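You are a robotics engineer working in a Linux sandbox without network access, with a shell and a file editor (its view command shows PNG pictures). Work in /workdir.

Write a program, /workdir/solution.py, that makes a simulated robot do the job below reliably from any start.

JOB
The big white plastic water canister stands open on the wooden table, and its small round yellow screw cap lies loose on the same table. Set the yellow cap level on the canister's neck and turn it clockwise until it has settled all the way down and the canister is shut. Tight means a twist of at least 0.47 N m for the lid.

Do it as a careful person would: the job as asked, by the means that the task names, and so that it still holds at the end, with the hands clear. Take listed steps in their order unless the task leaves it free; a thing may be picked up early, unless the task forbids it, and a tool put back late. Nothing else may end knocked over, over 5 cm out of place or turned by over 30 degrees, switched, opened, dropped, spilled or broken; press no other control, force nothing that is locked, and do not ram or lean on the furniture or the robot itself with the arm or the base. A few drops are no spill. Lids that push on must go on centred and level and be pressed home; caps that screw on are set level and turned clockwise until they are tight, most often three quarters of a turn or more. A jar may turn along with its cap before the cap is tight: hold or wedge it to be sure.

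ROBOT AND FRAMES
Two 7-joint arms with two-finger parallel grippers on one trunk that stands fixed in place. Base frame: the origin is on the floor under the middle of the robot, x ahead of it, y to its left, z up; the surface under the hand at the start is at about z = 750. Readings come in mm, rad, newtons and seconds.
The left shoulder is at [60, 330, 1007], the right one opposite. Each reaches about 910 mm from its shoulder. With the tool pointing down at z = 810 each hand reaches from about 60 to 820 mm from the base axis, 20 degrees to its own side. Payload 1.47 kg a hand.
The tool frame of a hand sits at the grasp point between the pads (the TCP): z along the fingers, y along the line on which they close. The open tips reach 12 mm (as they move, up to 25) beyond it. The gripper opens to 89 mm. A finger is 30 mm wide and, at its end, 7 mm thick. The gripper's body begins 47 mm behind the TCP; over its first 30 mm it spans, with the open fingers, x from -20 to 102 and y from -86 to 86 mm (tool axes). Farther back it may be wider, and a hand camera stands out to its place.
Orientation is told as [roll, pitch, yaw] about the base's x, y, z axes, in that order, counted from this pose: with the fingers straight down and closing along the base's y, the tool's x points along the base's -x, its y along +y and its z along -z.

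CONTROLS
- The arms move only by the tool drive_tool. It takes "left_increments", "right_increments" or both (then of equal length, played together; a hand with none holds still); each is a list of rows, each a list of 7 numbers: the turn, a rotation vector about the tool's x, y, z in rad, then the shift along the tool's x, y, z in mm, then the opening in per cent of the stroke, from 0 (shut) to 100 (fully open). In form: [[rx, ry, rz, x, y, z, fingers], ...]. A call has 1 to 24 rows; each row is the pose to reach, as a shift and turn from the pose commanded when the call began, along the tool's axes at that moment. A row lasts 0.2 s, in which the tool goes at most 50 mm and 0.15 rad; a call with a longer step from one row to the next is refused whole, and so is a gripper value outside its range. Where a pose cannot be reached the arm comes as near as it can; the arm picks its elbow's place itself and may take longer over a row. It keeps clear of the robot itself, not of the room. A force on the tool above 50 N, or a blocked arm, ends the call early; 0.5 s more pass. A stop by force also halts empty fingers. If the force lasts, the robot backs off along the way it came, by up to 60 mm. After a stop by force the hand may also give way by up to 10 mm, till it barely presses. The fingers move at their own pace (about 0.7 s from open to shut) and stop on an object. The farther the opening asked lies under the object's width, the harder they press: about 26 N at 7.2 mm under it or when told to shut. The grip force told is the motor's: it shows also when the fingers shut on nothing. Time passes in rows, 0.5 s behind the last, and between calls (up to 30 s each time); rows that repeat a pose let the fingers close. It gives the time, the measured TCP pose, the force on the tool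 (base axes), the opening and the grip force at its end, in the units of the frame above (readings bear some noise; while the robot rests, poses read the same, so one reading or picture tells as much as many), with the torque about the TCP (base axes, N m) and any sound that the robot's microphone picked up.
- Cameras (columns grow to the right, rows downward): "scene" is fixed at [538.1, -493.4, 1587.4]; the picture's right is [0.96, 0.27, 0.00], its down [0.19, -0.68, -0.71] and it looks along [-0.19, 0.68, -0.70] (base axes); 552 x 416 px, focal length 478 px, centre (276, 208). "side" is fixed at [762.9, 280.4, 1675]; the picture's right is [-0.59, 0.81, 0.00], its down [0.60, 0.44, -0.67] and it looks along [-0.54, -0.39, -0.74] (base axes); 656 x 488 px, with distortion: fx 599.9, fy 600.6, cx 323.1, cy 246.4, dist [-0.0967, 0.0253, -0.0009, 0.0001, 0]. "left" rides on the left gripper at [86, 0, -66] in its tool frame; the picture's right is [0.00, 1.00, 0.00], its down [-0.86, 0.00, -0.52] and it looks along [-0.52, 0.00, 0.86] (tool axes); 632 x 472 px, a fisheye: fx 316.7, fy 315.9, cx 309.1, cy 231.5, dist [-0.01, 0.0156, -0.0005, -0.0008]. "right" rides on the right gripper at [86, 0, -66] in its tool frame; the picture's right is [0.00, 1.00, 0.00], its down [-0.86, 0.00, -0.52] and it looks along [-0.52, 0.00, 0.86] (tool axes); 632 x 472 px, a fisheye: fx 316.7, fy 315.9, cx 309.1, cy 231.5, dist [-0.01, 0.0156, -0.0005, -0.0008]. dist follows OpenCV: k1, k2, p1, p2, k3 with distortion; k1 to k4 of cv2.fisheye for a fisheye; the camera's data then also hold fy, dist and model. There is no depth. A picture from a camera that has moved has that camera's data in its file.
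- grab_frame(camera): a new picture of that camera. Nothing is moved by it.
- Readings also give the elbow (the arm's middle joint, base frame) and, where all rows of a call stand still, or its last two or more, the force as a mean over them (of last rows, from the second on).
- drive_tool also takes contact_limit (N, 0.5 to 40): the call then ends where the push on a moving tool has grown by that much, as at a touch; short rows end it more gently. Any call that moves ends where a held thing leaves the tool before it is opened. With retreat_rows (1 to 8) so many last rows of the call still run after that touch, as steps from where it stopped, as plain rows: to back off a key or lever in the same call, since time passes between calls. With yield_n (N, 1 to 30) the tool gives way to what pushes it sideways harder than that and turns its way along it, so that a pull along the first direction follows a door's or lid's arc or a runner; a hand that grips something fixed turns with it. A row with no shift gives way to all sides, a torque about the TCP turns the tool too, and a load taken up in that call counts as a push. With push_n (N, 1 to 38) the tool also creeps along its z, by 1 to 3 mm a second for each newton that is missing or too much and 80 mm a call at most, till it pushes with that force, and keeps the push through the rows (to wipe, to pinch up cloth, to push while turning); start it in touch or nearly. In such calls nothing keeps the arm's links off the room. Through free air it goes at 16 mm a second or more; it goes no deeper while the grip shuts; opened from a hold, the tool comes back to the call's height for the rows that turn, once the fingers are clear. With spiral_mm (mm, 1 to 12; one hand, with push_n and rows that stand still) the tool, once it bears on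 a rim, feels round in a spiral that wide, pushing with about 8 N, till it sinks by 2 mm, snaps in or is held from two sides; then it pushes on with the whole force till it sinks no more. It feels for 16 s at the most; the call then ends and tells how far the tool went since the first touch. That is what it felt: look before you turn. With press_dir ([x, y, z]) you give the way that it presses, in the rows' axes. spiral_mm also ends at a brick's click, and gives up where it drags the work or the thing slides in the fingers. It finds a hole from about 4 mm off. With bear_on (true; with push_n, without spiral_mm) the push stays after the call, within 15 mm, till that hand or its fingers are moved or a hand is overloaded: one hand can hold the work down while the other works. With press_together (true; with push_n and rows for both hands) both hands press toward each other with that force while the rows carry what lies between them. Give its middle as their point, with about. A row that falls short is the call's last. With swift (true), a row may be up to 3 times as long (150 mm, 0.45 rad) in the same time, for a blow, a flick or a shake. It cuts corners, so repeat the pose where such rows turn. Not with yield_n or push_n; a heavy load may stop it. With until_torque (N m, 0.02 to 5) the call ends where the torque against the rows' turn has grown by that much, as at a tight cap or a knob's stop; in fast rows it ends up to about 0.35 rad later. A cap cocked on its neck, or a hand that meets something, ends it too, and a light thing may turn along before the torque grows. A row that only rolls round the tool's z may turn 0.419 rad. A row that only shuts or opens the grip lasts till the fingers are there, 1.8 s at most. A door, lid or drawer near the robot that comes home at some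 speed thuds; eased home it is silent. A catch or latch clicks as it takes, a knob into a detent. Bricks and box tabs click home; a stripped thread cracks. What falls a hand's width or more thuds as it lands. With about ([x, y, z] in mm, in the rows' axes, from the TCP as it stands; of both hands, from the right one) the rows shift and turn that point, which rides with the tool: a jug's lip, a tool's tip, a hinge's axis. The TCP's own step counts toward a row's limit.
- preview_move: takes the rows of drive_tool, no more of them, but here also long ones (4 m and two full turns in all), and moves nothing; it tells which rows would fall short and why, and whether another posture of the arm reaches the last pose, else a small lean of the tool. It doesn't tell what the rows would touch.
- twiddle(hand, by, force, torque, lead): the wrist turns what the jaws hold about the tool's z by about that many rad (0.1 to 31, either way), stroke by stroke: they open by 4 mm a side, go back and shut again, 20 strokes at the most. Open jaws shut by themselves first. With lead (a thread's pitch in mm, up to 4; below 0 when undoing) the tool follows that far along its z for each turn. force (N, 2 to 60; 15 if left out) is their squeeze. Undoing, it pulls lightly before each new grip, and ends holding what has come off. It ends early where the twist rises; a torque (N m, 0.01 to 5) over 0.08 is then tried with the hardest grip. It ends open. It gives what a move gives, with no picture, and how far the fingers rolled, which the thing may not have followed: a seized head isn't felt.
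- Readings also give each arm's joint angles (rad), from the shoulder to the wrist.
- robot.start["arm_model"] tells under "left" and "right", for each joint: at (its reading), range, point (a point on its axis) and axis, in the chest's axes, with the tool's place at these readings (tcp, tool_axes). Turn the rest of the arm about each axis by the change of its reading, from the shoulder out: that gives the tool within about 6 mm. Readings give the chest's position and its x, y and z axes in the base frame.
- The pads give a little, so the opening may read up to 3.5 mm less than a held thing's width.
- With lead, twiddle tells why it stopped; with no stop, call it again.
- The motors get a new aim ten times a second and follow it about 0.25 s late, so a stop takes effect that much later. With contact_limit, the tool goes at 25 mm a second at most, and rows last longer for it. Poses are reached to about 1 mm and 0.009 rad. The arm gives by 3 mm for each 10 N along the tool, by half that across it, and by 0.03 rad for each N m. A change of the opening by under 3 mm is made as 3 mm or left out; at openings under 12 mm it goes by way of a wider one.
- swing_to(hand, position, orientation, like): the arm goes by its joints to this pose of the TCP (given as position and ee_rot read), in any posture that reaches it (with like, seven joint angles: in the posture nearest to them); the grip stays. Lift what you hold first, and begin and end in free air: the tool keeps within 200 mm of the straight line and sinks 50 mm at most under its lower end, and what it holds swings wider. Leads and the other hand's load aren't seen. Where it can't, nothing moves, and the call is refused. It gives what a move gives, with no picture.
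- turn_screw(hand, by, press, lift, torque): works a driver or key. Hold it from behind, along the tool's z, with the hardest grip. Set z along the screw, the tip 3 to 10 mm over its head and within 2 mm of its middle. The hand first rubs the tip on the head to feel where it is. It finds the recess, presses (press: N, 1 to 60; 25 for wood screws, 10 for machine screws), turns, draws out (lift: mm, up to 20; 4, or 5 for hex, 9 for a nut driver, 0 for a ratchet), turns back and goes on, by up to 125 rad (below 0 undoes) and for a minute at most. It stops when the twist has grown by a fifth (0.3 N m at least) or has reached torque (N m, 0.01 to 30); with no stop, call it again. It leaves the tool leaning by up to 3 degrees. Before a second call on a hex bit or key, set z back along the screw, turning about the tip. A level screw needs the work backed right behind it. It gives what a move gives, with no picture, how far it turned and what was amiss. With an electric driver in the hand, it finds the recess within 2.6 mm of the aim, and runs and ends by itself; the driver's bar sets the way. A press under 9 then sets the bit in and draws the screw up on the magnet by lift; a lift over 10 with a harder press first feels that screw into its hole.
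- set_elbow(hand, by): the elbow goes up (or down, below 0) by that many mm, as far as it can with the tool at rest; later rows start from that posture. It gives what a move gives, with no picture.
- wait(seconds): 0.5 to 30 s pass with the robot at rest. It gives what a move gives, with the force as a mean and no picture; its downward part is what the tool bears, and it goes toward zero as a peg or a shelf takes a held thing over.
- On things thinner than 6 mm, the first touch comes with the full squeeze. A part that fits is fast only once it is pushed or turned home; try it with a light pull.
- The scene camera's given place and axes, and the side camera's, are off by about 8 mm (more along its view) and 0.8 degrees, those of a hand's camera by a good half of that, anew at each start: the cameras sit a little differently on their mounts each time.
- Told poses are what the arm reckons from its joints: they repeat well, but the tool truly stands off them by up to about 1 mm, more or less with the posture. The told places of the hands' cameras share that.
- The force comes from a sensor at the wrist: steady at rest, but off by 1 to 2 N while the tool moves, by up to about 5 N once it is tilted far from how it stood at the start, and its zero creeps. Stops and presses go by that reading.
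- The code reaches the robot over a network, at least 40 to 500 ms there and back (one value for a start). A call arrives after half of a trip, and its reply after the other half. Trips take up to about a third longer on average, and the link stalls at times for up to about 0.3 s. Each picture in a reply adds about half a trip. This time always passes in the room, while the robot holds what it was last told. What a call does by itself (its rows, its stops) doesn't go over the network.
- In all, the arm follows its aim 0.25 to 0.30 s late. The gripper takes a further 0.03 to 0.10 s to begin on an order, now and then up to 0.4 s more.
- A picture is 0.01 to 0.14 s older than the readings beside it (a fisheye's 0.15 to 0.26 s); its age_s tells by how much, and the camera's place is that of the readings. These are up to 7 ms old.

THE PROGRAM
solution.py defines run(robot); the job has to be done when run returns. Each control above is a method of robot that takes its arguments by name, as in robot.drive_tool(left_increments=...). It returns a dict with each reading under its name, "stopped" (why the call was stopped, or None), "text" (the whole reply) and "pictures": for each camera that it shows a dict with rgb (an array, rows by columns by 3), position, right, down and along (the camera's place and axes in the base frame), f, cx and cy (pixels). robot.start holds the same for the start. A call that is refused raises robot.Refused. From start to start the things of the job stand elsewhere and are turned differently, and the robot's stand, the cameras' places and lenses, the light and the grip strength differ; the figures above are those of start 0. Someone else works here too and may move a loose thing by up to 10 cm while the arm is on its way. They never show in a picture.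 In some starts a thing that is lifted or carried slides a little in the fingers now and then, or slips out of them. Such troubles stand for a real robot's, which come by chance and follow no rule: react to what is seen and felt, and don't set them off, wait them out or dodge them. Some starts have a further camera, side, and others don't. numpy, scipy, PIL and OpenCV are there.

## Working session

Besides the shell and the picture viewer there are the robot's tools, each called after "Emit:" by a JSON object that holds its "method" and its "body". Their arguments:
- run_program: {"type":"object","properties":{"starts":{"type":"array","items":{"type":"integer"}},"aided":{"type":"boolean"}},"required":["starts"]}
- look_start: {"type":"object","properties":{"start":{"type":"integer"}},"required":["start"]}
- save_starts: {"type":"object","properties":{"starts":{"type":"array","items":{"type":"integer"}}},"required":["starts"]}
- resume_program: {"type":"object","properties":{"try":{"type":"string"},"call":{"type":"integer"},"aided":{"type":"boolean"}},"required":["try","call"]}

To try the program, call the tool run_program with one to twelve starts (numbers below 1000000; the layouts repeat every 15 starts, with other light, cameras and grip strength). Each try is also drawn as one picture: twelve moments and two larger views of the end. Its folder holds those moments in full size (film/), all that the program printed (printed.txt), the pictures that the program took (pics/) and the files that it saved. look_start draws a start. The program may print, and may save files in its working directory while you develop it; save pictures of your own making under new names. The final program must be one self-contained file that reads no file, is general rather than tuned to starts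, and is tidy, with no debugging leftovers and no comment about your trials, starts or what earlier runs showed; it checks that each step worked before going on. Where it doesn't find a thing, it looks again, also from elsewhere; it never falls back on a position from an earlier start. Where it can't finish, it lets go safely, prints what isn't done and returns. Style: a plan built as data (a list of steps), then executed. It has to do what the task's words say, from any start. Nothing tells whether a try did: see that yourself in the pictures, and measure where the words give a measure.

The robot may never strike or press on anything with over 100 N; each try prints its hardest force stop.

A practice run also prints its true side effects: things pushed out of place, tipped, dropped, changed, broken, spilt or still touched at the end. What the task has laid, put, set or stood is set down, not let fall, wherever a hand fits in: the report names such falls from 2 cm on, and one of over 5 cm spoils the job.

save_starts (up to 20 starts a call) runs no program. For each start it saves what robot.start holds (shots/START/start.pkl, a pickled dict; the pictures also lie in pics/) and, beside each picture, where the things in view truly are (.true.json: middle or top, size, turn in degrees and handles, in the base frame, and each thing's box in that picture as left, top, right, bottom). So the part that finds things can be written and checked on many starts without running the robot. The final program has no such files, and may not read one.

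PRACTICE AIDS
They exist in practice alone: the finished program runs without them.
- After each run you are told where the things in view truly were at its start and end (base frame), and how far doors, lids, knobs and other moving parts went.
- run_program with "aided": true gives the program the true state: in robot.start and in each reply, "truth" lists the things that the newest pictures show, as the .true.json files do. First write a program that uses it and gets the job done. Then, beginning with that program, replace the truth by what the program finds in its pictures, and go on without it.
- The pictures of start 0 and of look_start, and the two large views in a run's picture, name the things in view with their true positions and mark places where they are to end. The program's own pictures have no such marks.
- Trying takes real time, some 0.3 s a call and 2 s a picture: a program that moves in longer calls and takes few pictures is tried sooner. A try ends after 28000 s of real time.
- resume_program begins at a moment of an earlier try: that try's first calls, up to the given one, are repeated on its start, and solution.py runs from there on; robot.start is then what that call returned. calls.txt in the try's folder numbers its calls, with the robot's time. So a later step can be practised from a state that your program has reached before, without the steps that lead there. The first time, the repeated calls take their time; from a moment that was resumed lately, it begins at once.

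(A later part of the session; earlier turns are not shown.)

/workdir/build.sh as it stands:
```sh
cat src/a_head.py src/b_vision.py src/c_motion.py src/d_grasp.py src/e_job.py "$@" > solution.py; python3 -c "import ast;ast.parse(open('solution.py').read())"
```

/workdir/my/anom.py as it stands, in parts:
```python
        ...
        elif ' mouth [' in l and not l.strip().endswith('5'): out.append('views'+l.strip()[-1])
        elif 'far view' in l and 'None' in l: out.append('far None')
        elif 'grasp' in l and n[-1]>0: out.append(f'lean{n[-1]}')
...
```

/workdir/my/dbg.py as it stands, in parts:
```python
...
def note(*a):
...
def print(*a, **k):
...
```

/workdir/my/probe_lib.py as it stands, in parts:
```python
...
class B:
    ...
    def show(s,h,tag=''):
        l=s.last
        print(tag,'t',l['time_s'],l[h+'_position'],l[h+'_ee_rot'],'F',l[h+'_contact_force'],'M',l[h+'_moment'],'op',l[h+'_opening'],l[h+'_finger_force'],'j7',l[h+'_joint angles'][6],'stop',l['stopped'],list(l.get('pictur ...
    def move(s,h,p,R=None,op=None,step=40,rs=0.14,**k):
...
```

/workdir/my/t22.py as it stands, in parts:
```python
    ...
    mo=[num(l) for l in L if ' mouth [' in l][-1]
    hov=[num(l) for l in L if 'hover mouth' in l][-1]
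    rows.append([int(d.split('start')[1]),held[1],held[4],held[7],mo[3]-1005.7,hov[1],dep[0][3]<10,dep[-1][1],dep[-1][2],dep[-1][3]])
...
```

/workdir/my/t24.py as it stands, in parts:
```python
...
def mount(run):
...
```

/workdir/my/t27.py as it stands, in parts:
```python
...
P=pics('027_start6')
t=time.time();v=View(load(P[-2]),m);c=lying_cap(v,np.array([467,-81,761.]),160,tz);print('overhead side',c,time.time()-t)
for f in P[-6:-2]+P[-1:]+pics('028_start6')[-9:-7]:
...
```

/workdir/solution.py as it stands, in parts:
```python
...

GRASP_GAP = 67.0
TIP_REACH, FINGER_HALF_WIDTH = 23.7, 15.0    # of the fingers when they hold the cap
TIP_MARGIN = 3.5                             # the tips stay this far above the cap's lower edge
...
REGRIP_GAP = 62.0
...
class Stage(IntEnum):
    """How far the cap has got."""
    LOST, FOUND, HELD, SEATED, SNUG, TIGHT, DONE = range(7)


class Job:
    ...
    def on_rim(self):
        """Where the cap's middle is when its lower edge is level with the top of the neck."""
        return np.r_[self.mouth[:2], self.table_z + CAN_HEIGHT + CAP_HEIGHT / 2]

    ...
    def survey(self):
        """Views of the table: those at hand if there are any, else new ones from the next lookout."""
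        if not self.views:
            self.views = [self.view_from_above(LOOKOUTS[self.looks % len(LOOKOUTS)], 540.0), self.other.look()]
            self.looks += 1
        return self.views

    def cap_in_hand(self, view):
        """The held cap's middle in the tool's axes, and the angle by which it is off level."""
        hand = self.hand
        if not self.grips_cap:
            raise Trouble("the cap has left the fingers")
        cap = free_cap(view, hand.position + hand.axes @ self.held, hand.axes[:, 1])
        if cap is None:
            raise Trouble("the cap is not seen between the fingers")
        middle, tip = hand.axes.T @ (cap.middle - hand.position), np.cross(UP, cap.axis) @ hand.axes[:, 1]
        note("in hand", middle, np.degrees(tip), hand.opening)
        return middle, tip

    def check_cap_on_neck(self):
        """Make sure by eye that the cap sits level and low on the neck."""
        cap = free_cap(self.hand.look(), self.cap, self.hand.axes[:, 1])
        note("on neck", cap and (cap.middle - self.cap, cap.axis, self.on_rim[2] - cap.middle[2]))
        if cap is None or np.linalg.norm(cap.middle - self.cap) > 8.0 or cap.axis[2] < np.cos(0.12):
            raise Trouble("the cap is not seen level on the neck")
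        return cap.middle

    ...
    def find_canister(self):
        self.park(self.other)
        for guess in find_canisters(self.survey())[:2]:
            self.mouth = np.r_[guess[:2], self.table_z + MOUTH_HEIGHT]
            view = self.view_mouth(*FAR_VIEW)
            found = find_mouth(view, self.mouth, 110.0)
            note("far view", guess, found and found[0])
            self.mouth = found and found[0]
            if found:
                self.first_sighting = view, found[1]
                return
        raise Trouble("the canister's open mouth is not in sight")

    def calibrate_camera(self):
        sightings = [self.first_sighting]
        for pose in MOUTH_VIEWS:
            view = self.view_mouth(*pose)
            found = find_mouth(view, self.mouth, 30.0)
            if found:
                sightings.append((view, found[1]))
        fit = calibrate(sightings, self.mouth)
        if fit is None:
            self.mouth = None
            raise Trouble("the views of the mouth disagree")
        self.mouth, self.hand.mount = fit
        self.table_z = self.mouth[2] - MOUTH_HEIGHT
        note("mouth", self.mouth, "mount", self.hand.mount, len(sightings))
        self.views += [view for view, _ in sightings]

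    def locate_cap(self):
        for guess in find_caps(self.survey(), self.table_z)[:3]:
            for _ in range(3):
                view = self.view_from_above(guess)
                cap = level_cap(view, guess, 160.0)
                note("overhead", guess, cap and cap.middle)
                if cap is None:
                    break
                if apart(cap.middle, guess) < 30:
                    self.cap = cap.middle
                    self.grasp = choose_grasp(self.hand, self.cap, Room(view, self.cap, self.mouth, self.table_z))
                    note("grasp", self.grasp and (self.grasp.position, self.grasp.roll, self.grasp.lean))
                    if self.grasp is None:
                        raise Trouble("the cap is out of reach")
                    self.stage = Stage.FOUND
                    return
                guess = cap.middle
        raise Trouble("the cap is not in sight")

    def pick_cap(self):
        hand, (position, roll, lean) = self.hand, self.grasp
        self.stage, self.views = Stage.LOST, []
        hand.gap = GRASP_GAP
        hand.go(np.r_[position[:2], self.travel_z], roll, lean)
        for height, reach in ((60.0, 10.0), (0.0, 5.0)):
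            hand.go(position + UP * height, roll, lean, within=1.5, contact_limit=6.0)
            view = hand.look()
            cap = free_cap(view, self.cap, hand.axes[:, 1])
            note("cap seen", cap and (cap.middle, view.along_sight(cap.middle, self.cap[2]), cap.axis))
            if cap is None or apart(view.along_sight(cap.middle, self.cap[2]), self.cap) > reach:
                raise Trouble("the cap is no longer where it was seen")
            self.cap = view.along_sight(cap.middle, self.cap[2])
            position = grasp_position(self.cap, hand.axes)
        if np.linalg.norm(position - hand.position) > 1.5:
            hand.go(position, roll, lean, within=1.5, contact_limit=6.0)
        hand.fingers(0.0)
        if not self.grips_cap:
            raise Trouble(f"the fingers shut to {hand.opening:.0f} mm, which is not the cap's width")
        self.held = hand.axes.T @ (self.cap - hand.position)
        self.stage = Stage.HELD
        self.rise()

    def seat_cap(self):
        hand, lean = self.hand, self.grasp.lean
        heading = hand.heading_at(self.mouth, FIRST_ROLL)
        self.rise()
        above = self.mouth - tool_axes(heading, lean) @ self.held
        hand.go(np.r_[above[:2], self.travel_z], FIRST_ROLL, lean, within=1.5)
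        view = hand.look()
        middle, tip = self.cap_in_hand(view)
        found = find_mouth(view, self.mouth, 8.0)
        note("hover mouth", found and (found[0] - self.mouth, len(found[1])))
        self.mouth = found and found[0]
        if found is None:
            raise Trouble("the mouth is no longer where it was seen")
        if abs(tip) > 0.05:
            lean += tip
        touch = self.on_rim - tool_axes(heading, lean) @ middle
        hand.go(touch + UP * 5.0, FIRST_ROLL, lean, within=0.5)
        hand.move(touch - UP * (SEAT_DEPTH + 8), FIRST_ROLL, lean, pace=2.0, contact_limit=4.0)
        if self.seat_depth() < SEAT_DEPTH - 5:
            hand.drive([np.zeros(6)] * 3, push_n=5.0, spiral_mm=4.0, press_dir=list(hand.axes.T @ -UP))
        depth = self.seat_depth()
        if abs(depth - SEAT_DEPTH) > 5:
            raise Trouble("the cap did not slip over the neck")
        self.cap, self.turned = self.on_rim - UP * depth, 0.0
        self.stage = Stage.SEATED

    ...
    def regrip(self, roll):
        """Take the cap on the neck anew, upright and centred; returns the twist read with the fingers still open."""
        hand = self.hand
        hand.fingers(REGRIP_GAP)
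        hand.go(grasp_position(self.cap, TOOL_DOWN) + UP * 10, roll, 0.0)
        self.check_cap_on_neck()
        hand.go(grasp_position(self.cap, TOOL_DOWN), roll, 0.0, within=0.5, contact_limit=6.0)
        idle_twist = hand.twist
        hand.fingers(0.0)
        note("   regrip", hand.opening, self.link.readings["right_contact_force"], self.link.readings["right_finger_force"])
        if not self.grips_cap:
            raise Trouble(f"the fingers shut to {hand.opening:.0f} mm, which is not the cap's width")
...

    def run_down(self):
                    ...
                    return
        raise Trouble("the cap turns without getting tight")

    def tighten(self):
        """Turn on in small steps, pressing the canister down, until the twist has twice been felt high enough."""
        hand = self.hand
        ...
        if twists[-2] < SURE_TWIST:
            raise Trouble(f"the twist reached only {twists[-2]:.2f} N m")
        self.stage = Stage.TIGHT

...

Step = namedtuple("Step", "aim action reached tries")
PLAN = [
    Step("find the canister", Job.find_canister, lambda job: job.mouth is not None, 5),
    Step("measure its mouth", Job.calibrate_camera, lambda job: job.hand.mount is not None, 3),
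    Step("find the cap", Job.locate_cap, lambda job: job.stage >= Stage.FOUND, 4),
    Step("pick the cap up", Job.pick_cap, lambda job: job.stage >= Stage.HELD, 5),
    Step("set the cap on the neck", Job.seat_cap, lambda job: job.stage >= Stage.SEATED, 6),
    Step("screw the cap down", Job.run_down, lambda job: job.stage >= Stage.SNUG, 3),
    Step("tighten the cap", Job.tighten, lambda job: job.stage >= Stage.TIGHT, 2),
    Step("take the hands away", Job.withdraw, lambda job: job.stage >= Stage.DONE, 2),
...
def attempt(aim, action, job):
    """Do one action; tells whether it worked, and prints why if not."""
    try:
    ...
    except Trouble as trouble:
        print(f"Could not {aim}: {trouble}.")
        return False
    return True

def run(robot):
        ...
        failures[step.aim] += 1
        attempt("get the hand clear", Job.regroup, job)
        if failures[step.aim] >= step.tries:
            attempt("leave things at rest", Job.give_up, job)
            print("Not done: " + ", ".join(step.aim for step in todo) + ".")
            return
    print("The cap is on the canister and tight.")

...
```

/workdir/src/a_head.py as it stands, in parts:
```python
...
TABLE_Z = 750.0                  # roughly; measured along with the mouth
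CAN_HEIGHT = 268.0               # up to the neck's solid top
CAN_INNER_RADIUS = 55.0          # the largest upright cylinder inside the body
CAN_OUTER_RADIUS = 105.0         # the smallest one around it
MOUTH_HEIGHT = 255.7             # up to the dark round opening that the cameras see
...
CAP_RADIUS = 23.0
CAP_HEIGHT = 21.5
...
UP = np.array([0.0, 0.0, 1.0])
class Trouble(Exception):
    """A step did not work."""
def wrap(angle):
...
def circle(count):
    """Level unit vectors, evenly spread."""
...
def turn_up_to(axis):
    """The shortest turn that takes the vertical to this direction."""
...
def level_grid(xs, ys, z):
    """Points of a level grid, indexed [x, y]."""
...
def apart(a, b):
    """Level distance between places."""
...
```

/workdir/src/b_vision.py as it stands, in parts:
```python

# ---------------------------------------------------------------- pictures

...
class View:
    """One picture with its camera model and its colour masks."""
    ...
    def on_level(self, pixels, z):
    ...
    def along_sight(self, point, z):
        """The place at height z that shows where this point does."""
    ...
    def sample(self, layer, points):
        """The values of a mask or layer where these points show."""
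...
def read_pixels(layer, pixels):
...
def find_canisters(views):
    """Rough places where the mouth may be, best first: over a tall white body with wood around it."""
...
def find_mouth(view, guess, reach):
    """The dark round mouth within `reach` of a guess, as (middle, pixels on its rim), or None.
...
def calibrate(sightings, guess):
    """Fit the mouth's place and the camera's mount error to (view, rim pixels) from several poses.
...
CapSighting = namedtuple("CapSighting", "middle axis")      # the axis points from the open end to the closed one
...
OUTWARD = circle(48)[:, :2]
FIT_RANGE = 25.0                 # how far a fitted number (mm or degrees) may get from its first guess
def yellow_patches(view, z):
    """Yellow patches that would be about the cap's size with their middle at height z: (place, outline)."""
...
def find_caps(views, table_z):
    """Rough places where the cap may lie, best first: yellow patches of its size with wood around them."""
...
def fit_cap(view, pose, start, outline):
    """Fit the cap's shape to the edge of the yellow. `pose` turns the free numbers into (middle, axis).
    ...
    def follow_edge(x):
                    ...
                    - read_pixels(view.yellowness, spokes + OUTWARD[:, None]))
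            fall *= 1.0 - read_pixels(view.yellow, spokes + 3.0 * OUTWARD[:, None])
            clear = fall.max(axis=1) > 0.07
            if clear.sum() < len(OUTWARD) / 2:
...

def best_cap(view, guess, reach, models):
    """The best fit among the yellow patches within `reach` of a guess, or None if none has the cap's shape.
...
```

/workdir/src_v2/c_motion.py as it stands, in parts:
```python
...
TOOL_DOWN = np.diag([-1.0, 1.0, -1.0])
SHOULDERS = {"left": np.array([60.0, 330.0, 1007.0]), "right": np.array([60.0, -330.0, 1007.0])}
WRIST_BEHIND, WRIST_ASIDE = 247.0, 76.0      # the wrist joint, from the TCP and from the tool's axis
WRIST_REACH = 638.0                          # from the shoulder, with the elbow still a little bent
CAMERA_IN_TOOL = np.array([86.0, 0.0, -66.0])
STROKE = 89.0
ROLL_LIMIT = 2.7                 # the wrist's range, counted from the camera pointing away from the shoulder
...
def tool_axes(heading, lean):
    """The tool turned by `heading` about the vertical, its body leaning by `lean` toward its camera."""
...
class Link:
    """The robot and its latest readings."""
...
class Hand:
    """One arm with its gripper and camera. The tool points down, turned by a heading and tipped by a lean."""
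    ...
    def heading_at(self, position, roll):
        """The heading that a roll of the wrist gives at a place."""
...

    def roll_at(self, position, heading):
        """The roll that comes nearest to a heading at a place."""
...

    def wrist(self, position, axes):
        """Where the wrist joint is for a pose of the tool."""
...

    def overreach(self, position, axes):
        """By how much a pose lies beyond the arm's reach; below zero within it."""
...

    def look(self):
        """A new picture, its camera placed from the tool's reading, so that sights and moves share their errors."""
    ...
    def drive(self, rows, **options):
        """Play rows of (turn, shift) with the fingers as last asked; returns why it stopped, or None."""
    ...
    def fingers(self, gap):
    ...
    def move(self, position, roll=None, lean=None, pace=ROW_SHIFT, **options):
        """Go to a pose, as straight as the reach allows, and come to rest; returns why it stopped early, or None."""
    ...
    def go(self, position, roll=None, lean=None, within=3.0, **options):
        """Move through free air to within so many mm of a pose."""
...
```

View /workdir/my/z.png

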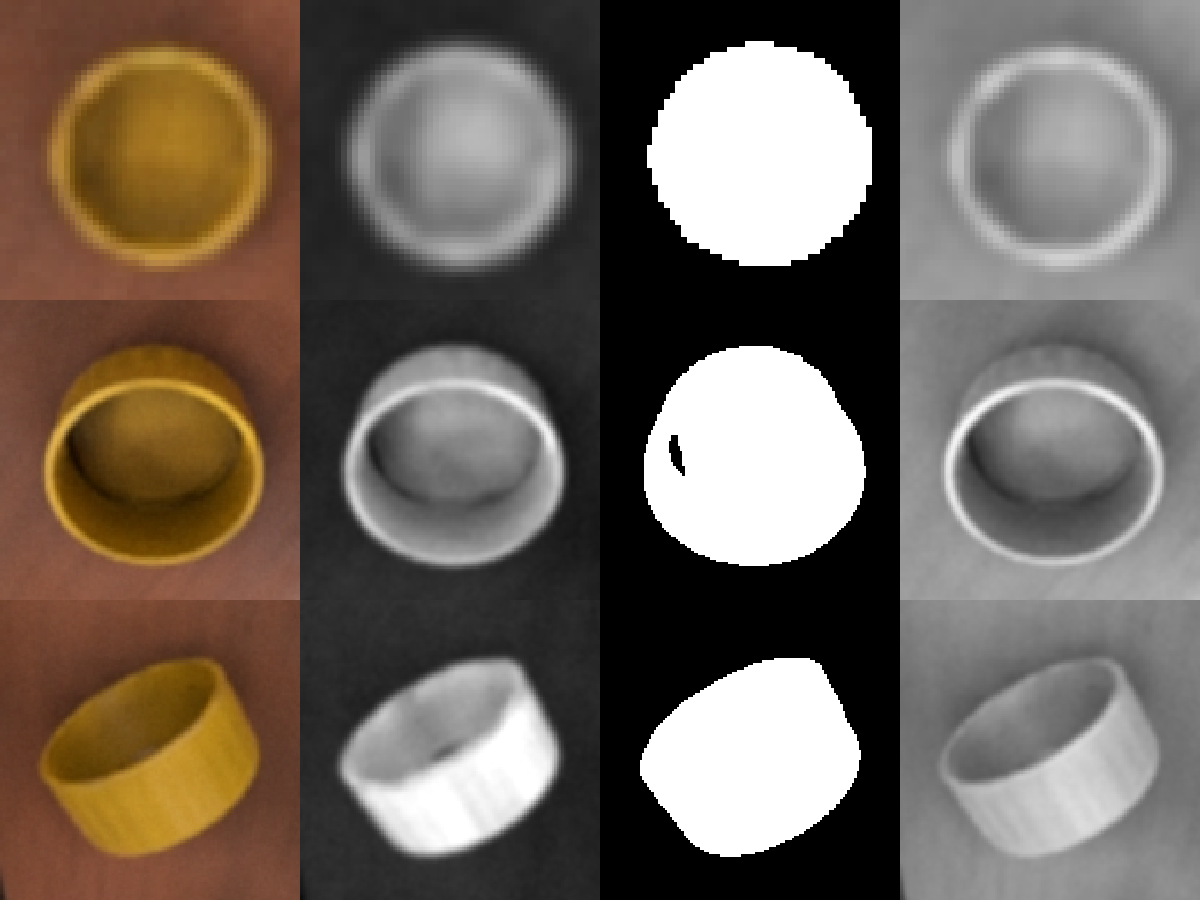

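```bash
cd /workdir && python3 - <<'E'
s=open('src/b_vision.py').read()
s=s.replace('''            fall *= 1.0 - read_pixels(view.yellow, spokes + 3.0 * OUTWARD[:, None])
''','')
a=s.index("def best_cap(")
s=s[:a]+'''def best_cap(view, guess, reach, model):
    """The best fit among the yellow patches within `reach` of a guess, or None if none has the cap's shape.

    `model` gives fit_cap's `pose` and `start` for a patch's place and outline.
    """
    fits = [fit_cap(view, *model(place, outline), outline) for place, outline in yellow_patches(view, guess[2])
            if apart(place, guess) < reach + CAP_RADIUS]
    fits = [(cap, share) for cap, share in fits if share > 0.5 and apart(cap.middle, guess) < reach]
    return max(fits, key=lambda fit: fit[1])[0] if fits else None


def lying_cap(view, guess, reach, table_z):
    """The cap on the table, flat or on its side, seen from above within `reach` of a guess, or None."""
    def model(place, outline):
        ways = circle(180)
        widths = np.ptp(view.on_level(outline, place[2]) @ ways.T, axis=0)
        flat = widths.min() > 0.72 * widths.max()
        height, axis = (CAP_HEIGHT / 2, UP) if flat else (CAP_RADIUS, ways[widths.argmin()])
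        return lambda xy: (np.r_[xy, table_z + height], axis), place[:2]

    return best_cap(view, guess, reach, model)


def free_cap(view, middle, axis=UP):
    """The cap near a guess of its middle and axis, free to shift and to tip, or None."""
    frame = turn_up_to(axis)

    def pose(x):
        return x[:3], (frame * Rotation.from_rotvec([*x[3:], 0.0], degrees=True)).apply(UP)

    return best_cap(view, middle, FIT_RANGE, lambda *_: (pose, np.r_[middle, 0.0, 0.0]))


def closed_end(view, cap):
    """The way to the cap's closed end; the open end shows as a light rim around a darker wall."""
    facing = cap.axis * np.sign(cap.axis @ (view.position - cap.middle))
    spokes = turn_up_to(facing).apply(circle(24))[:, None] * (CAP_RADIUS - np.arange(0.0, 9.1, 0.5))[:, None]
    light = view.sample(view.light, cap.middle + facing * CAP_HEIGHT / 2 + spokes)
    rim, wall = light[:, :6].max(axis=1), light[:, 6:].min(axis=1)
    return -facing if np.median(wall / rim) < 0.8 else facing
'''
open('src/b_vision.py','w').write(s)

s=open('src/c_motion.py').read()
s=s.replace('''WRIST_REACH = 638.0                          # from the shoulder, with the elbow still a little bent
''','''WRIST_NEAR, WRIST_FAR = 250.0, 638.0         # from the shoulder, with the elbow short of its stops
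''')
a=s.index("    def roll_at(");b=s.index("    def wrist(")
s=s[:a]+s[b:]
a=s.index("    def overreach(");b=s.index("    def look(")
s=s[:a]+'''    def stretch(self, position, axes):
        """How far the wrist is from the shoulder for a pose of the tool."""
        return np.linalg.norm(self.wrist(position, axes) - SHOULDERS[self.side])

    def reaches(self, position, axes):
        return WRIST_NEAR < self.stretch(position, axes) < WRIST_FAR

    def within_reach(self, position, axes):
        """The position, drawn level toward the shoulder as far as the reach demands."""
        inward = (SHOULDERS[self.side] - position) * [1, 1, 0]
        for _ in range(8):
            position = position + max(self.stretch(position, axes) - WRIST_FAR, 0.0) * inward / np.linalg.norm(inward)
        return position

'''+s[b:]
open('src/c_motion.py','w').write(s)
E
cat > src/d_grasp.py <<'E'

# ---------------------------------------------------------------- grasps, and room for the hand

GRASP_GAP = 67.0
TIP_REACH, FINGER_HALF_WIDTH = 23.7, 15.0    # of the fingers when they hold the cap
TIP_MARGIN = 3.5                             # the tips stay this far above the cap's lower edge
TRAVEL_HEIGHT = CAN_HEIGHT + 52.0            # of the TCP over the table, for a held cap to clear the neck
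LEAN_RANGE = (-0.87, 0.66)                   # within which the hand's body and camera clear the table
CLUTTER_HEIGHT = 150.0                       # assumed for whatever else stands on the table
WANTED_ROOM = 22.0

# Corners of the fingers, their links, the gripper's body, its box and its camera, then the forearm's end.
HAND_CORNERS = np.vstack([
    [[x, side * y, z] for side in (-1, 1) for x, y, z in (
        (-15, 41, 20), (15, 41, 20), (-15, 52, -25), (15, 52, -25), (0, 78, -65),
        (-25, 50, -47), (25, 50, -47), (-37, 52, -140), (37, 52, -140),
        (-57, 19, -78), (-57, 19, -128), (100, 15, -63), (112, 15, -85))],
    circle(8) * 55 - UP * 160, circle(8) * 50 - UP * 210]).astype(float)
WRIST_CORNERS = circle(8) * 80 - UP * 45
FOREARM_CORNERS = circle(8) * 40 - UP * 25

Grasp = namedtuple("Grasp", "roll lean offset")      # the offset is the cap's middle in the tool's axes


def flat_grasp(roll, lean=0.0):
    """The grasp that puts the fingers' lowest corner just above the lower edge of a cap that lies flat."""
    aside = 10.0 * np.sin(lean)
    corner = (FINGER_HALF_WIDTH - abs(aside)) * abs(np.sin(lean))
    depth = TIP_REACH - (CAP_HEIGHT / 2 - TIP_MARGIN - corner) / np.cos(lean)
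    return Grasp(roll, lean, np.array([aside, 0.0, depth]))


def grasp_pose(hand, middle, grasp):
    """The tool's position and axes for a grasp of the cap with its middle at a place."""
    axes = tool_axes(hand.heading_at(middle, grasp.roll), grasp.lean)
    return middle - axes @ grasp.offset, axes


class Room:
    """What stands around a place on the table, from a picture taken straight above that place."""
    CELL, HALF = 3.0, 330.0

    def __init__(self, view, place, mouth, table_z):
        steps = np.arange(-self.HALF, self.HALF + 1, self.CELL)
        cells = level_grid(place[0] + steps, place[1] + steps, table_z)
        taken = (view.sample(view.wood, cells) < 0.5) & (apart(cells, place) > CAP_RADIUS + 10)
        taken = ndimage.binary_opening(taken, np.ones((2, 2)))
        canister = (taken & (apart(cells, mouth) < CAN_OUTER_RADIUS)) | (apart(cells, mouth) < CAN_INNER_RADIUS)
        self.corner, self.table_z = cells[0, 0, :2], table_z
        self.to_canister, self.to_clutter = self._distances(canister), self._distances(taken)

    def _distances(self, taken):
        if not taken.any():
            return np.full(taken.shape, self.HALF)
        return self.CELL * (ndimage.distance_transform_edt(~taken) - ndimage.distance_transform_edt(taken))

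    def _lack(self, points, distances, height):
        """By how much the points come nearer than wanted to things of this height."""
        beside = ndimage.map_coordinates(distances, ((points[:, :2] - self.corner) / self.CELL).T, order=1, mode="nearest")
        return max(WANTED_ROOM - np.maximum(beside, points[:, 2] - self.table_z - height).min(), 0.0)

    def crowding(self, hand, middle, grasp):
        """Zero where a grasp has the wanted room; infinite if it is out of reach or the arm would meet the canister."""
        position, axes = grasp_pose(hand, middle, grasp)
        if not (hand.reaches(position, axes) and hand.reaches(np.r_[position[:2], self.table_z + TRAVEL_HEIGHT], axes)):
            return np.inf
        wrist = hand.wrist(position, axes)
        forearm = [wrist + share * (SHOULDERS[hand.side] + UP * 150 - wrist) + FOREARM_CORNERS for share in (0.2, 0.4)]
        points = np.vstack([position + HAND_CORNERS @ axes.T, wrist + WRIST_CORNERS, *forearm])
        at_canister = self._lack(points, self.to_canister, CAN_HEIGHT)
        if at_canister > WANTED_ROOM:
            return np.inf
        return 5.0 * at_canister + self._lack(points, self.to_clutter, CLUTTER_HEIGHT)


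def cheapest(options):
    """The option of least cost among (cost, option) pairs; None if no cost is finite."""
    cost, option = min(options, key=lambda entry: entry[0], default=(np.inf, None))
    return option if np.isfinite(cost) else None


def grasps_across(hand, cap, leans):
    """The grasps at these leans whose fingers shut across the cap's round side."""
    return [flat_grasp(roll, lean) for roll in np.linspace(-ROLL_LIMIT, ROLL_LIMIT, 37) for lean in leans
            if abs(tool_axes(hand.heading_at(cap.middle, roll), 0.0)[:, 1] @ cap.axis) < 0.08]


def choose_grasp(hand, cap, room):
    """The grasp with the most room, upright if may be, or None."""
    return cheapest((room.crowding(hand, cap.middle, grasp) + 40.0 * grasp.lean + 0.5 * abs(grasp.roll - 1.2), grasp)
                    for grasp in grasps_across(hand, cap, (0.0, 0.17, 0.35, 0.52)))


def choose_tipping(hand, cap, room):
    """How to tip the cap toward upright: (the grasp, the lean to let go at, the cap's tilt then), or None.

    A cap on its side is tipped until it falls upright, one upside down until it stands on its side. Where there is
    no room for that, or no need, the cap keeps its tilt.
    """
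    options = []
    for grasp in grasps_across(hand, cap, (*LEAN_RANGE, -0.45, 0.0, 0.17, 0.35, 0.52)):
        flat, upside_down = abs(cap.axis[2]) > 0.5, cap.axis[2] < -0.5
        hinge = grasp_pose(hand, cap.middle, grasp)[1][:, 1]
        tilt = -np.copysign(np.pi, grasp.lean) if upside_down else np.arcsin(np.cross(UP, cap.axis) @ hinge)
        lean = np.clip(grasp.lean + tilt, *LEAN_RANGE)
        left = tilt - (lean - grasp.lean)
        if not flat:
            grasp = grasp._replace(offset=flat_grasp(0.0, lean).offset)
        cost = room.crowding(hand, cap.middle, grasp)
        if abs(left) < (1.7 if upside_down else 0.75):
            options.append((cost + 10.0 * abs(left) + abs(grasp.roll) + abs(lean), (grasp, lean, left)))
        else:
            options.append((cost + 50.0, (grasp, grasp.lean, tilt)))
    return cheapest(options)


def choose_spot(hand, next_hand, near, room):
    """A free place on the table, and a roll, where one hand can tip the cap both ways and the next can take it."""
    steps = np.arange(-150.0, 151.0, 30.0)
    options = []
    for place in level_grid(near[0] + steps, near[1] + steps, room.table_z + CAP_HEIGHT / 2).reshape(-1, 3):
        taking = room.crowding(next_hand, place, flat_grasp(FIRST_ROLL)) + 0.02 * apart(place, near)
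        for roll in (0.0, -0.8, 0.8, -1.6, 1.6):
            tipping = sum(room.crowding(hand, place, flat_grasp(roll, lean)) for lean in LEAN_RANGE)
            options.append((taking + tipping + abs(roll), (place, roll)))
    return cheapest(options)
E
python3 - <<'E'
s=open('/workdir/src/d_grasp.py').read()
s=s.replace('''GRASP_GAP = 67.0
''','''GRASP_GAP, REGRIP_GAP = 67.0, 62.0
FIRST_ROLL = 2.4                             # screwing begins here and turns the roll down
''')
open('/workdir/src/d_grasp.py','w').write(s)
E
cat > src/e_job.py <<'E'


# ---------------------------------------------------------------- the job

AIMED_TWIST = 0.60               # 0.47 is tight; the rest is a margin for the sensor's error
SURE_TWIST = 0.52                # enough, where the fingers slip before the aim is reached
SNUG_TWIST = 0.2
HOLD_DOWN = 8.0                  # the push that keeps the canister from turning along
SEAT_DEPTH = 16.0                # how far the cap slips over the neck before the thread takes it
LEAST_TURN = 3.0                 # a cap that binds sooner is not running on its thread

# (roll, lean, distance from the mouth) of the views that measure the mouth and the camera's mount.
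FAR_VIEW = (0.0, -0.4, 130.0)
MOUTH_VIEWS = ((-1.2, -0.3, 130.0), (-1.6, 0.0, 60.0), (0.0, 0.0, 60.0), (1.6, 0.0, 60.0))
# (ahead, to the hand's own side) of the places from which it searches the table.
LOOKOUTS = ((430.0, 120.0), (430.0, -80.0), (620.0, 150.0), (480.0, 330.0))


class Stage(IntEnum):
    """How far the cap has got."""
    LOST, FOUND, HELD, SEATED, SNUG, TIGHT, DONE = range(7)


class Job:
    """The steps of the job and what they have found out so far. One hand works while the other keeps clear."""

    def __init__(self, robot):
        self.link = Link(robot)
        self.hand, self.other = Hand(self.link, "right"), Hand(self.link, "left")
        self.views = [View(robot.start["pictures"][side]) for side in ("right", "left")]
        self.looks = 0
        self.table_z = TABLE_Z
        self.mouth = self.first_sighting = None
        self.stage = Stage.LOST
        self.cap = self.room = None
        self.grasp = None            # as planned at the place where the cap lies
        self.hold = None             # as the cap now sits in the fingers
        self.tipped_axis = None      # where the closed end pointed when the cap was last set down
        self.turned = 0.0

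    @property
    def travel_z(self):
        return self.table_z + TRAVEL_HEIGHT

    @property
    def on_rim(self):
        """Where the cap's middle is when its lower edge is level with the top of the neck."""
        return np.r_[self.mouth[:2], self.table_z + CAN_HEIGHT + CAP_HEIGHT / 2]

    @property
    def grips_cap(self):
        return abs(self.hand.opening - 2 * CAP_RADIUS) < 4.5 and self.hand.gap == 0

    @property
    def cap_is_ready(self):
        """Whether the cap can go straight from where it lies to the neck."""
        return self.stage == Stage.FOUND and self.cap.axis[2] > 0.5 and self.reaches_mouth(self.hand)

    def reaches_mouth(self, hand):
        return hand.reaches(np.r_[self.mouth[:2], self.travel_z], TOOL_DOWN)

    # ---- moving

    def rise(self):
        here = self.hand.position
        if here[2] < self.travel_z - 3:
            self.hand.go(self.hand.within_reach(np.r_[here[:2], self.travel_z], self.hand.axes), within=8.0)

    def park(self, hand):
        place = SHOULDERS[hand.side] * [1, 1.1, 1] + [250.0, 0.0, 240.0]
        if np.linalg.norm(hand.position - place) > 20:
            hand.go(place, np.clip(hand.roll, -ROLL_LIMIT, ROLL_LIMIT), 0.0, within=10.0)

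    def change_hands(self):
        """The other hand takes over, and measures everything anew with its own camera."""
        self.hand, self.other = self.other, self.hand
        self.hand.mount = self.mouth = None
        self.stage, self.views = Stage.LOST, []

    def travel(self, middle, grasp):
        """Go over everything to above a grasp of the cap at a place."""
        position, axes = grasp_pose(self.hand, middle, grasp)
        self.rise()
        self.hand.go(self.hand.within_reach(np.r_[position[:2], self.travel_z], axes), grasp.roll, grasp.lean, within=1.5)

    def bring(self, middle, grasp, within=1.5):
        """Go to a grasp of the cap at a place; a touch on the way is a trouble."""
        position, _ = grasp_pose(self.hand, middle, grasp)
        self.hand.go(position, grasp.roll, grasp.lean, within=within, contact_limit=6.0)

    def lower(self, middle, grasp):
        """Lower the held cap slowly toward a place, until it touches something."""
        position, _ = grasp_pose(self.hand, middle, grasp)
        self.hand.move(position, grasp.roll, grasp.lean, pace=2.0, contact_limit=4.0)

    def shut_on_cap(self):
        self.hand.fingers(0.0)
        note("   shut", self.hand.opening, self.link.readings[self.hand.side + "_finger_force"])
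        if not self.grips_cap:
            raise Trouble(f"the fingers shut to {self.hand.opening:.0f} mm, which is not the cap's width")

    def set_down(self, middle, grasp):
        """Carry the held cap to a place, lower it until it rests, and let go."""
        self.travel(middle, grasp)
        self.hand.move(grasp_pose(self.hand, middle + UP * 20, grasp)[0], contact_limit=6.0)
        self.lower(middle - UP * 20, grasp)
        self.hand.fingers(GRASP_GAP)
        self.rise()

    # ---- looking

    def view_mouth(self, roll, lean, distance):
        axes = tool_axes(self.hand.heading_at(self.mouth, roll), lean)
        self.rise()
        self.hand.go(self.hand.within_reach(self.mouth - axes[:, 2] * distance, axes), roll, lean)
        return self.hand.look()

    def view_from_above(self, place, height=430.0):
        hand, lean = self.hand, -0.3
        axes = tool_axes(hand.heading_at(np.r_[place[:2], 0.0], 0.0), lean)
        self.rise()
        hand.go(hand.within_reach(np.r_[place[:2], self.table_z + height] - axes @ CAMERA_IN_TOOL, axes), 0.0, lean)
        return hand.look()

    def survey(self):
        """Views of the table: those at hand if there are any, else new ones from the next lookout."""
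        if not self.views:
            ahead, aside = LOOKOUTS[self.looks % len(LOOKOUTS)]
            lookout = np.array([ahead, aside * np.sign(SHOULDERS[self.hand.side][1])])
            self.views = [self.view_from_above(lookout, 540.0), self.other.look()]
            self.looks += 1
        return self.views

    def spot_cap(self):
        """The cap on the table and the room around it, as seen from straight above."""
        for guess in find_caps(self.survey(), self.table_z)[:3]:
            for _ in range(3):
                view = self.view_from_above(guess)
                cap = lying_cap(view, guess, 160.0, self.table_z)
                note("overhead", guess, cap and (cap.middle, cap.axis))
                if cap is None:
                    break
                if apart(cap.middle, guess) < 30:
                    return cap, Room(view, cap.middle, self.mouth, self.table_z)
                guess = cap.middle
        raise Trouble("the cap is not in sight")

    def refine_cap(self, reach):
        """Correct the lying cap's place by a close look; returns that view and the cap as fitted in it."""
        view = self.hand.look()
        cap = free_cap(view, *self.cap)
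        middle = cap and view.along_sight(cap.middle, self.cap.middle[2])
        note("cap seen", cap and (cap.middle, middle, cap.axis))
        if cap is None or apart(middle, self.cap.middle) > reach:
            raise Trouble("the cap is no longer where it was seen")
        self.cap = self.cap._replace(middle=middle)
        return view, cap

    def refine_hold(self, view):
        """Correct the hold for a cap that has slid or tipped in the fingers; returns where its middle is."""
        hand = self.hand
        if not self.grips_cap:
            raise Trouble("the cap has left the fingers")
        cap = free_cap(view, hand.position + hand.axes @ self.hold.offset)
        if cap is None:
            raise Trouble("the cap is not seen between the fingers")
        tilt = np.cross(UP, cap.axis) @ hand.axes[:, 1]
        lean = np.clip(hand.lean + tilt, -0.4, LEAN_RANGE[1]) if abs(tilt) > 0.05 else self.hold.lean
        self.hold = Grasp(self.hold.roll, lean, hand.axes.T @ (cap.middle - hand.position))
        note("in hand", self.hold.offset, np.degrees(tilt), hand.opening)
        note("   depth", self.on_rim - cap.middle)
        return cap.middle

    def check_cap_on_neck(self):
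        """Make sure by eye that the cap sits level and low on the neck."""
        cap = free_cap(self.hand.look(), self.cap.middle)
        note("on neck", cap and (cap.middle - self.cap.middle, cap.axis, self.on_rim[2] - cap.middle[2]))
        if cap is None or np.linalg.norm(cap.middle - self.cap.middle) > 8.0 or cap.axis[2] < np.cos(0.15):
            raise Trouble("the cap is not seen level on the neck")

    # ---- handling the cap

    def approach_cap(self):
        """Hover over the planned grasp and look closely."""
        self.hand.gap = GRASP_GAP
        self.travel(self.cap.middle, self.grasp)
        if self.hand.position[2] > self.cap.middle[2] + 100:
            self.bring(self.cap.middle + UP * 60, self.grasp)
        return self.refine_cap(20.0)

    def take_cap(self):
        """From the hover, go down around the cap and shut the fingers on it."""
        self.stage = Stage.LOST
        self.bring(self.cap.middle, self.grasp)
        self.refine_cap(8.0)
        if apart(self.cap.middle, self.hand.position + self.hand.axes @ self.grasp.offset) > 1.5:
            self.bring(self.cap.middle, self.grasp)
        self.shut_on_cap()

    def regrip(self, roll):
        """Take the cap on the neck anew, upright and centred; returns the twist read with the fingers still open."""
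        hand, grasp = self.hand, flat_grasp(roll)
        hand.fingers(REGRIP_GAP)
        hand.go(grasp_pose(hand, self.cap.middle + UP * 10, grasp)[0], roll, 0.0)
        self.check_cap_on_neck()
        self.bring(self.cap.middle, grasp, within=0.5)
        idle_twist = hand.twist
        self.shut_on_cap()
        return idle_twist

    # ---- the steps of the plan

    def find_canister(self):
        self.park(self.other)
        for guess in find_canisters(self.survey())[:2]:
            self.mouth = np.r_[guess[:2], self.table_z + MOUTH_HEIGHT]
            view = self.view_mouth(*FAR_VIEW)
            found = find_mouth(view, self.mouth, 110.0)
            note("far view", guess, found and found[0])
            self.mouth = found and found[0]
            if found:
                self.first_sighting = view, found[1]
                return
        raise Trouble("the canister's open mouth is not in sight")

    def calibrate_camera(self):
        sightings = [self.first_sighting]
        for pose in MOUTH_VIEWS:
            view = self.view_mouth(*pose)
            found = find_mouth(view, self.mouth, 30.0)
            if found:
                sightings.append((view, found[1]))
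        fit = calibrate(sightings, self.mouth)
        if fit is None:
            self.mouth = None
            raise Trouble("the views of the mouth disagree")
        self.mouth, self.hand.mount = fit
        self.table_z = self.mouth[2] - MOUTH_HEIGHT
        note("mouth", self.mouth, "mount", self.hand.mount, len(sightings))
        self.views += [view for view, _ in sightings]

    def locate_cap(self):
        """Find the cap, on the neck if it has fallen there, and end hovering over it."""
        on_neck = free_cap(self.survey()[0], self.on_rim - UP * SEAT_DEPTH / 2)
        note("fallen on neck", on_neck)
        if on_neck:
            self.cap, self.grasp = on_neck, flat_grasp(FIRST_ROLL)
            self.approach_cap()
        else:
            self.cap, self.room = self.spot_cap()
            self.grasp = choose_grasp(self.hand, self.cap, self.room)
            note("grasp", self.grasp and tuple(self.grasp))
            if self.grasp is None:
                if choose_grasp(self.other, self.cap, self.room):
                    self.change_hands()
                raise Trouble("the cap is out of this hand's reach")
            closed = closed_end(*self.approach_cap())
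            if self.tipped_axis is not None and abs(self.cap.axis @ self.tipped_axis * (1 - self.cap.axis[2])) > 0.7:
                closed = self.tipped_axis
            self.cap = self.cap._replace(axis=self.cap.axis * np.sign(self.cap.axis @ closed))
            note("axis", self.cap.axis, closed)
        self.stage, self.views, self.looks = Stage.FOUND, [], 0

    def lay_cap_ready(self):
        """Tip the cap toward upright and set it down where there is room for a hand that reaches the mouth."""
        hand = self.hand
        next_hand = hand if self.cap.axis[2] < 0.5 or self.reaches_mouth(hand) else self.other
        tipping = choose_tipping(hand, self.cap, self.room)
        spot = choose_spot(hand, next_hand, self.cap.middle, self.room)
        note("tipping", tipping, spot)
        self.stage = Stage.LOST
        if tipping is None or spot is None:
            raise Trouble("there is no room for that")
        (self.grasp, lean, tilt), (place, roll) = tipping, spot
        self.approach_cap()
        self.take_cap()
        hinge = tool_axes(hand.heading_at(place, roll), 0.0)[:, 1]
        self.tipped_axis = Rotation.from_rotvec(hinge * tilt).apply(UP)
        height = CAP_RADIUS * abs(np.sin(tilt)) + CAP_HEIGHT / 2 * abs(np.cos(tilt))
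        self.set_down(np.r_[place[:2], self.table_z + height], Grasp(roll, lean, self.grasp.offset))
        if next_hand is not hand:
            self.change_hands()

    def pick_cap(self):
        self.take_cap()
        self.hold, self.stage = self.grasp._replace(roll=FIRST_ROLL), Stage.HELD
        self.rise()

    def seat_cap(self):
        hand = self.hand
        if not self.reaches_mouth(hand):
            self.stage = Stage.LOST
            raise Trouble("the canister is out of this hand's reach")
        self.travel(self.mouth, self.hold)
        view = hand.look()
        self.refine_hold(view)
        found = find_mouth(view, self.mouth, 8.0)
        note("hover mouth", found and (found[0] - self.mouth, len(found[1])))
        self.mouth = found and found[0]
        if found is None:
            raise Trouble("the mouth is no longer where it was seen")
        self.bring(self.on_rim + UP * 5, self.hold, within=0.5)
        self.lower(self.on_rim - UP * (SEAT_DEPTH + 8), self.hold)
        depth = self.on_rim[2] - self.refine_hold(hand.look())[2]
        if depth < SEAT_DEPTH - 5:
            hand.drive([np.zeros(6)] * 3, push_n=5.0, spiral_mm=4.0, press_dir=list(hand.axes.T @ -UP))
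            depth = self.on_rim[2] - self.refine_hold(hand.look())[2]
        if abs(depth - SEAT_DEPTH) > 5:
            raise Trouble("the cap did not slip over the neck")
        self.cap, self.turned = CapSighting(self.on_rim - UP * depth, UP), 0.0
        self.stage = Stage.SEATED

    def run_down(self):
        """Turn the cap clockwise until it is snug; turn it back if it binds too early."""
        hand = self.hand
        for _ in range(2):
            self.regrip(FIRST_ROLL)
            for _ in range(2):
                roll, z = hand.roll, hand.position[2]
                stopped = hand.drive([[0, 0, 0.1 * row, 0, 0, 0] for row in range(1, 25)],
                                     push_n=4.0, until_torque=SNUG_TWIST)
                self.turned += wrap(roll - hand.roll)
                self.cap.middle[2] += hand.position[2] - z
                note("stroke", self.turned, hand.position - self.cap.middle, hand.twist)
                if stopped and self.turned < LEAST_TURN:
                    hand.move(hand.position, ROLL_LIMIT)
                    self.turned = 0.0
                    raise Trouble("the cap binds too early")
                if stopped:
                    self.stage = Stage.SNUG
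                    return
        raise Trouble("the cap turns without getting tight")

    def tighten(self):
        """Turn on in small steps, pressing the canister down, until the twist has twice been felt high enough."""
        hand = self.hand
        idle_twist = self.regrip(np.clip(hand.roll, -1.5, FIRST_ROLL))
        twists = [0.0]
        for _ in range(9):
            hand.drive([[0, 0, 0.02 * row, 0, 0, 0] for row in (1, 2)], push_n=HOLD_DOWN, bear_on=True)
            twists = sorted(twists + [hand.twist - idle_twist])
            if twists[-2] > AIMED_TWIST:
                break
        note("twists", np.array(twists))
        if twists[-1] < SNUG_TWIST:
            self.stage = Stage.SEATED
        if twists[-2] < SURE_TWIST:
            raise Trouble(f"the twist reached only {twists[-2]:.2f} N m")
        self.stage = Stage.TIGHT

    def withdraw(self):
        self.hand.fingers(REGRIP_GAP)
        self.travel(self.cap.middle, flat_grasp(np.clip(self.hand.roll, -ROLL_LIMIT, ROLL_LIMIT)))
        self.check_cap_on_neck()
        self.park(self.hand)
        self.stage = Stage.DONE

    # ---- when a step has failed

    def regroup(self):
        """Forget the old views, put the cap back or let go of it unless it is still to be carried, and rise."""
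        self.views = []
        if self.stage == Stage.HELD and not self.grips_cap:
            self.stage = Stage.LOST
        if self.stage < Stage.HELD and self.grips_cap:
            self.set_down(self.cap.middle, self.grasp)
        elif self.stage != Stage.HELD:
            self.hand.fingers(max(GRASP_GAP, self.hand.opening))
        self.rise()

    def give_up(self):
        """Leave the cap at rest and take the hand away."""
        if self.stage == Stage.HELD:
            self.stage = Stage.LOST
        self.regroup()
        self.park(self.hand)


Step = namedtuple("Step", "aim action reached tries")
PLAN = [
    Step("find the canister", Job.find_canister, lambda job: job.mouth is not None, 8),
    Step("measure its mouth", Job.calibrate_camera, lambda job: job.hand.mount is not None, 5),
    Step("find the cap", Job.locate_cap, lambda job: job.stage >= Stage.FOUND, 12),
    Step("lay the cap ready", Job.lay_cap_ready, lambda job: job.stage >= Stage.HELD or job.cap_is_ready, 7),
    Step("pick the cap up", Job.pick_cap, lambda job: job.stage >= Stage.HELD, 6),
    Step("set the cap on the neck", Job.seat_cap, lambda job: job.stage >= Stage.SEATED, 7),
    Step("screw the cap down", Job.run_down, lambda job: job.stage >= Stage.SNUG, 3),
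    Step("tighten the cap", Job.tighten, lambda job: job.stage >= Stage.TIGHT, 2),
    Step("check it and take the hand away", Job.withdraw, lambda job: job.stage >= Stage.DONE, 2),
]


def attempt(aim, action, job):
    """Do one action; tells whether it worked, and prints why if not."""
    try:
        action(job)
    except Trouble as trouble:
        print(f"Could not {aim}: {trouble}.")
        return False
    return True


def run(robot):
    """Do the first step of the plan whose aim is not reached, until none is left or one has used up its tries."""
    job = Job(robot)
    tried = Counter()
    while todo := [step for step in PLAN if not step.reached(job)]:
        step = todo[0]
        if tried[step.aim] == step.tries:
            attempt("leave things at rest", Job.give_up, job)
            print("Not done: " + ", ".join(step.aim for step in todo) + ".")
            return
        tried[step.aim] += 1
        if not attempt(step.aim, step.action, job):
            attempt("get the hand clear", Job.regroup, job)
    print("The cap is on the canister and tight.")
E
cat > my/p10.py <<'E'


# dev: first lay the cap in a bad way, then run the real plan
_run = run
MESS = None
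def run(robot):
    job = Job(robot); hand = job.hand
    for step in PLAN[:3]: step.action(job)
    rng = np.random.default_rng(int(abs(job.mouth[0]) * 1000) % 10000)
    kind = MESS or ("side", "down")[rng.integers(2)]
    job.tipped_axis = None
    for k in range(1 if kind == "side" else 2):
        job.cap = job.cap._replace(axis=-job.cap.axis)
        job.lay_cap_ready()
        job.tipped_axis = -job.tipped_axis
        if kind == "down" and k == 0: job.locate_cap()
    note("PRINT messed", kind)
    job.park(hand)
    class R:
        Refused = robot.Refused
        start = dict(job.link.readings, pictures={s: robot.grab_frame(camera=s)["pictures"][s] for s in ("right", "left")})
        def __getattr__(self, n): return getattr(robot, n)
    _run(R())
E
sh build.sh my/dbg.py my/p10.py; sed -i 's/^class H.*//' my/t27.py; python3 my/t27.py | tail -8
```

```text
/064_right.png (array([470.099, -82.404, 771.385]), array([-0.84 , -0.542,  0.012]), array([-0.84 , -0.542,  0.012]), np.float64(0.1))
/067_right.png (array([469.66 , -83.085, 773.247]), array([-0.843, -0.538,  0.005]), array([ 0.843,  0.538, -0.005]), np.float64(0.13))
overhead down CapSighting(middle=array([469.172, -79.365, 761.75 ]), axis=array([0., 0., 1.])) [-0. -0. -1.]
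/080_right.png (array([470.147, -78.853, 765.501]), array([0.008, 0.005, 1.   ]), array([-0.008, -0.005, -1.   ]))
/083_right.png (array([468.321, -79.264, 765.452]), array([ 0.018, -0.049,  0.999]), array([-0.018,  0.049, -0.999]))
/087_right.png (array([469.81 , -81.155, 765.413]), array([-0.011,  0.039,  0.999]), array([ 0.011, -0.039, -0.999]))
/089_right.png (array([470.033, -80.922, 763.922]), array([-0.014,  0.039,  0.999]), array([ 0.014, -0.039, -0.999]))
192 [ 0.001 -0.021  0.001  0.008 -0.416  0.989] [0.115 0.056 0.157 0.438 0.829 0.144] [1.102 0.494 1.564 2.393 3.141 1.   ] -0.9996129521186848
```

Emit:
{"method": "run_program", "body": {"starts": [121,126]}}

```text
start 121: the program crashed; ended at 150 s after 46 calls; force stops 0; side effects: none; picture: runs/031_start121/film.png
truly, at the start (base frame, mm): deionised water jug middle [498.0, 49.0, 884.0], turned -94.0 degrees
truly, at the end (base frame, mm): deionised water jug middle [498.0, 49.0, 884.0], turned -94.0 degrees; lid middle [342.0, -115.0, 774.0], turned 42.0 degrees; laced sneaker middle [582.0, -343.0, 805.0], turned 6.0 degrees; shoe stacker middle [591.0, -345.0, 824.0], turned -92.0 degrees; microfibre cloth middle [670.0, -197.0, 762.0], its own corners [[602.0, -251.0, 757.0], [682.0, -135.0, 768.0], [786.0, -174.0, 752.0], [646.0, -109.0, 768.0]], 44% lying open; horsehair brush middle [748.0, -20.0, 771.0], turned -44.0 degrees; unlaced sneaker middle [681.0, 164.0, 814.0], turned 112.0 degrees; tin lid middle [530.0, -535.0, 767.0], turned -80.0 degrees
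Traceback (most recent call last):
  File "solution.py", line 1080, in run
    job.lay_cap_ready()
    ~~~~~~~~~~~~~~~~~^^
  File "solution.py", line 901, in lay_cap_ready
    self.take_cap()
    ~~~~~~~~~~~~~^^
  File "solution.py", line 820, in take_cap
    self.refine_cap(8.0)
    ~~~~~~~~~~~~~~~^^^^^
  File "solution.py", line 780, in refine_cap
    raise Trouble("the cap is no longer where it was seen")
<run_path>.Trouble: the cap is no longer where it was seen

start 126: the program crashed; ended at 72 s after 27 calls; force stops 0; side effects: none; picture: runs/031_start126/film.png
truly, at the start (base frame, mm): deionised water jug middle [462.0, 130.0, 884.0], turned -92.0 degrees; lid middle [460.0, -70.0, 761.0], turned -90.0 degrees
truly, at the end (base frame, mm): deionised water jug middle [462.0, 130.0, 884.0], turned -92.0 degrees; lid middle [419.0, -141.0, 765.0], turned 42.0 degrees; shoe stacker middle [591.0, -295.0, 824.0], turned -92.0 degrees; laced sneaker middle [582.0, -293.0, 805.0], turned 6.0 degrees; microfibre cloth middle [670.0, -147.0, 762.0], its own corners [[602.0, -201.0, 757.0], [682.0, -85.0, 768.0], [786.0, -124.0, 752.0], [646.0, -59.0, 768.0]], 44% lying open; horsehair brush middle [748.0, 30.0, 771.0], turned -44.0 degrees
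Traceback (most recent call last):
  File "solution.py", line 1080, in run
    job.lay_cap_ready()
    ~~~~~~~~~~~~~~~~~^^
  File "solution.py", line 905, in lay_cap_ready
    self.set_down(np.r_[place[:2], self.table_z + height], Grasp(roll, lean, self.grasp.offset))
    ~~~~~~~~~~~~~^^^^^^^^^^^^^^^^^^^^^^^^^^^^^^^^^^^^^^^^^^^^^^^^^^^^^^^^^^^^^^^^^^^^^^^^^^^^^^^
  File "solution.py", line 729, in set_down
    self.travel(middle, grasp)
    ~~~~~~~~~~~^^^^^^^^^^^^^^^
  File "solution.py", line 708, in travel
    self.rise()
    ~~~~~~~~~^^
  File "solution.py", line 692, in rise
    self.hand.go(self.hand.within_reach(np.r_[here[:2], self.travel_z], self.hand.axes), within=8.0)
    ~~~~~~~~~~~~^^^^^^^^^^^^^^^^^^^^^^^^^^^^^^^^^^^^^^^^^^^^^^^^^^^^^^^^^^^^^^^^^^^^^^^^^^^^^^^^^^^^
  File "solution.py", line 492, in go
    raise Trouble(f"the {self.side} hand was stopped: {stopped}")
<run_path>.Trouble: the right hand was stopped: stopped in row 12 (right hand): the held thing left the tool; the commanded pose is now the measured one
```

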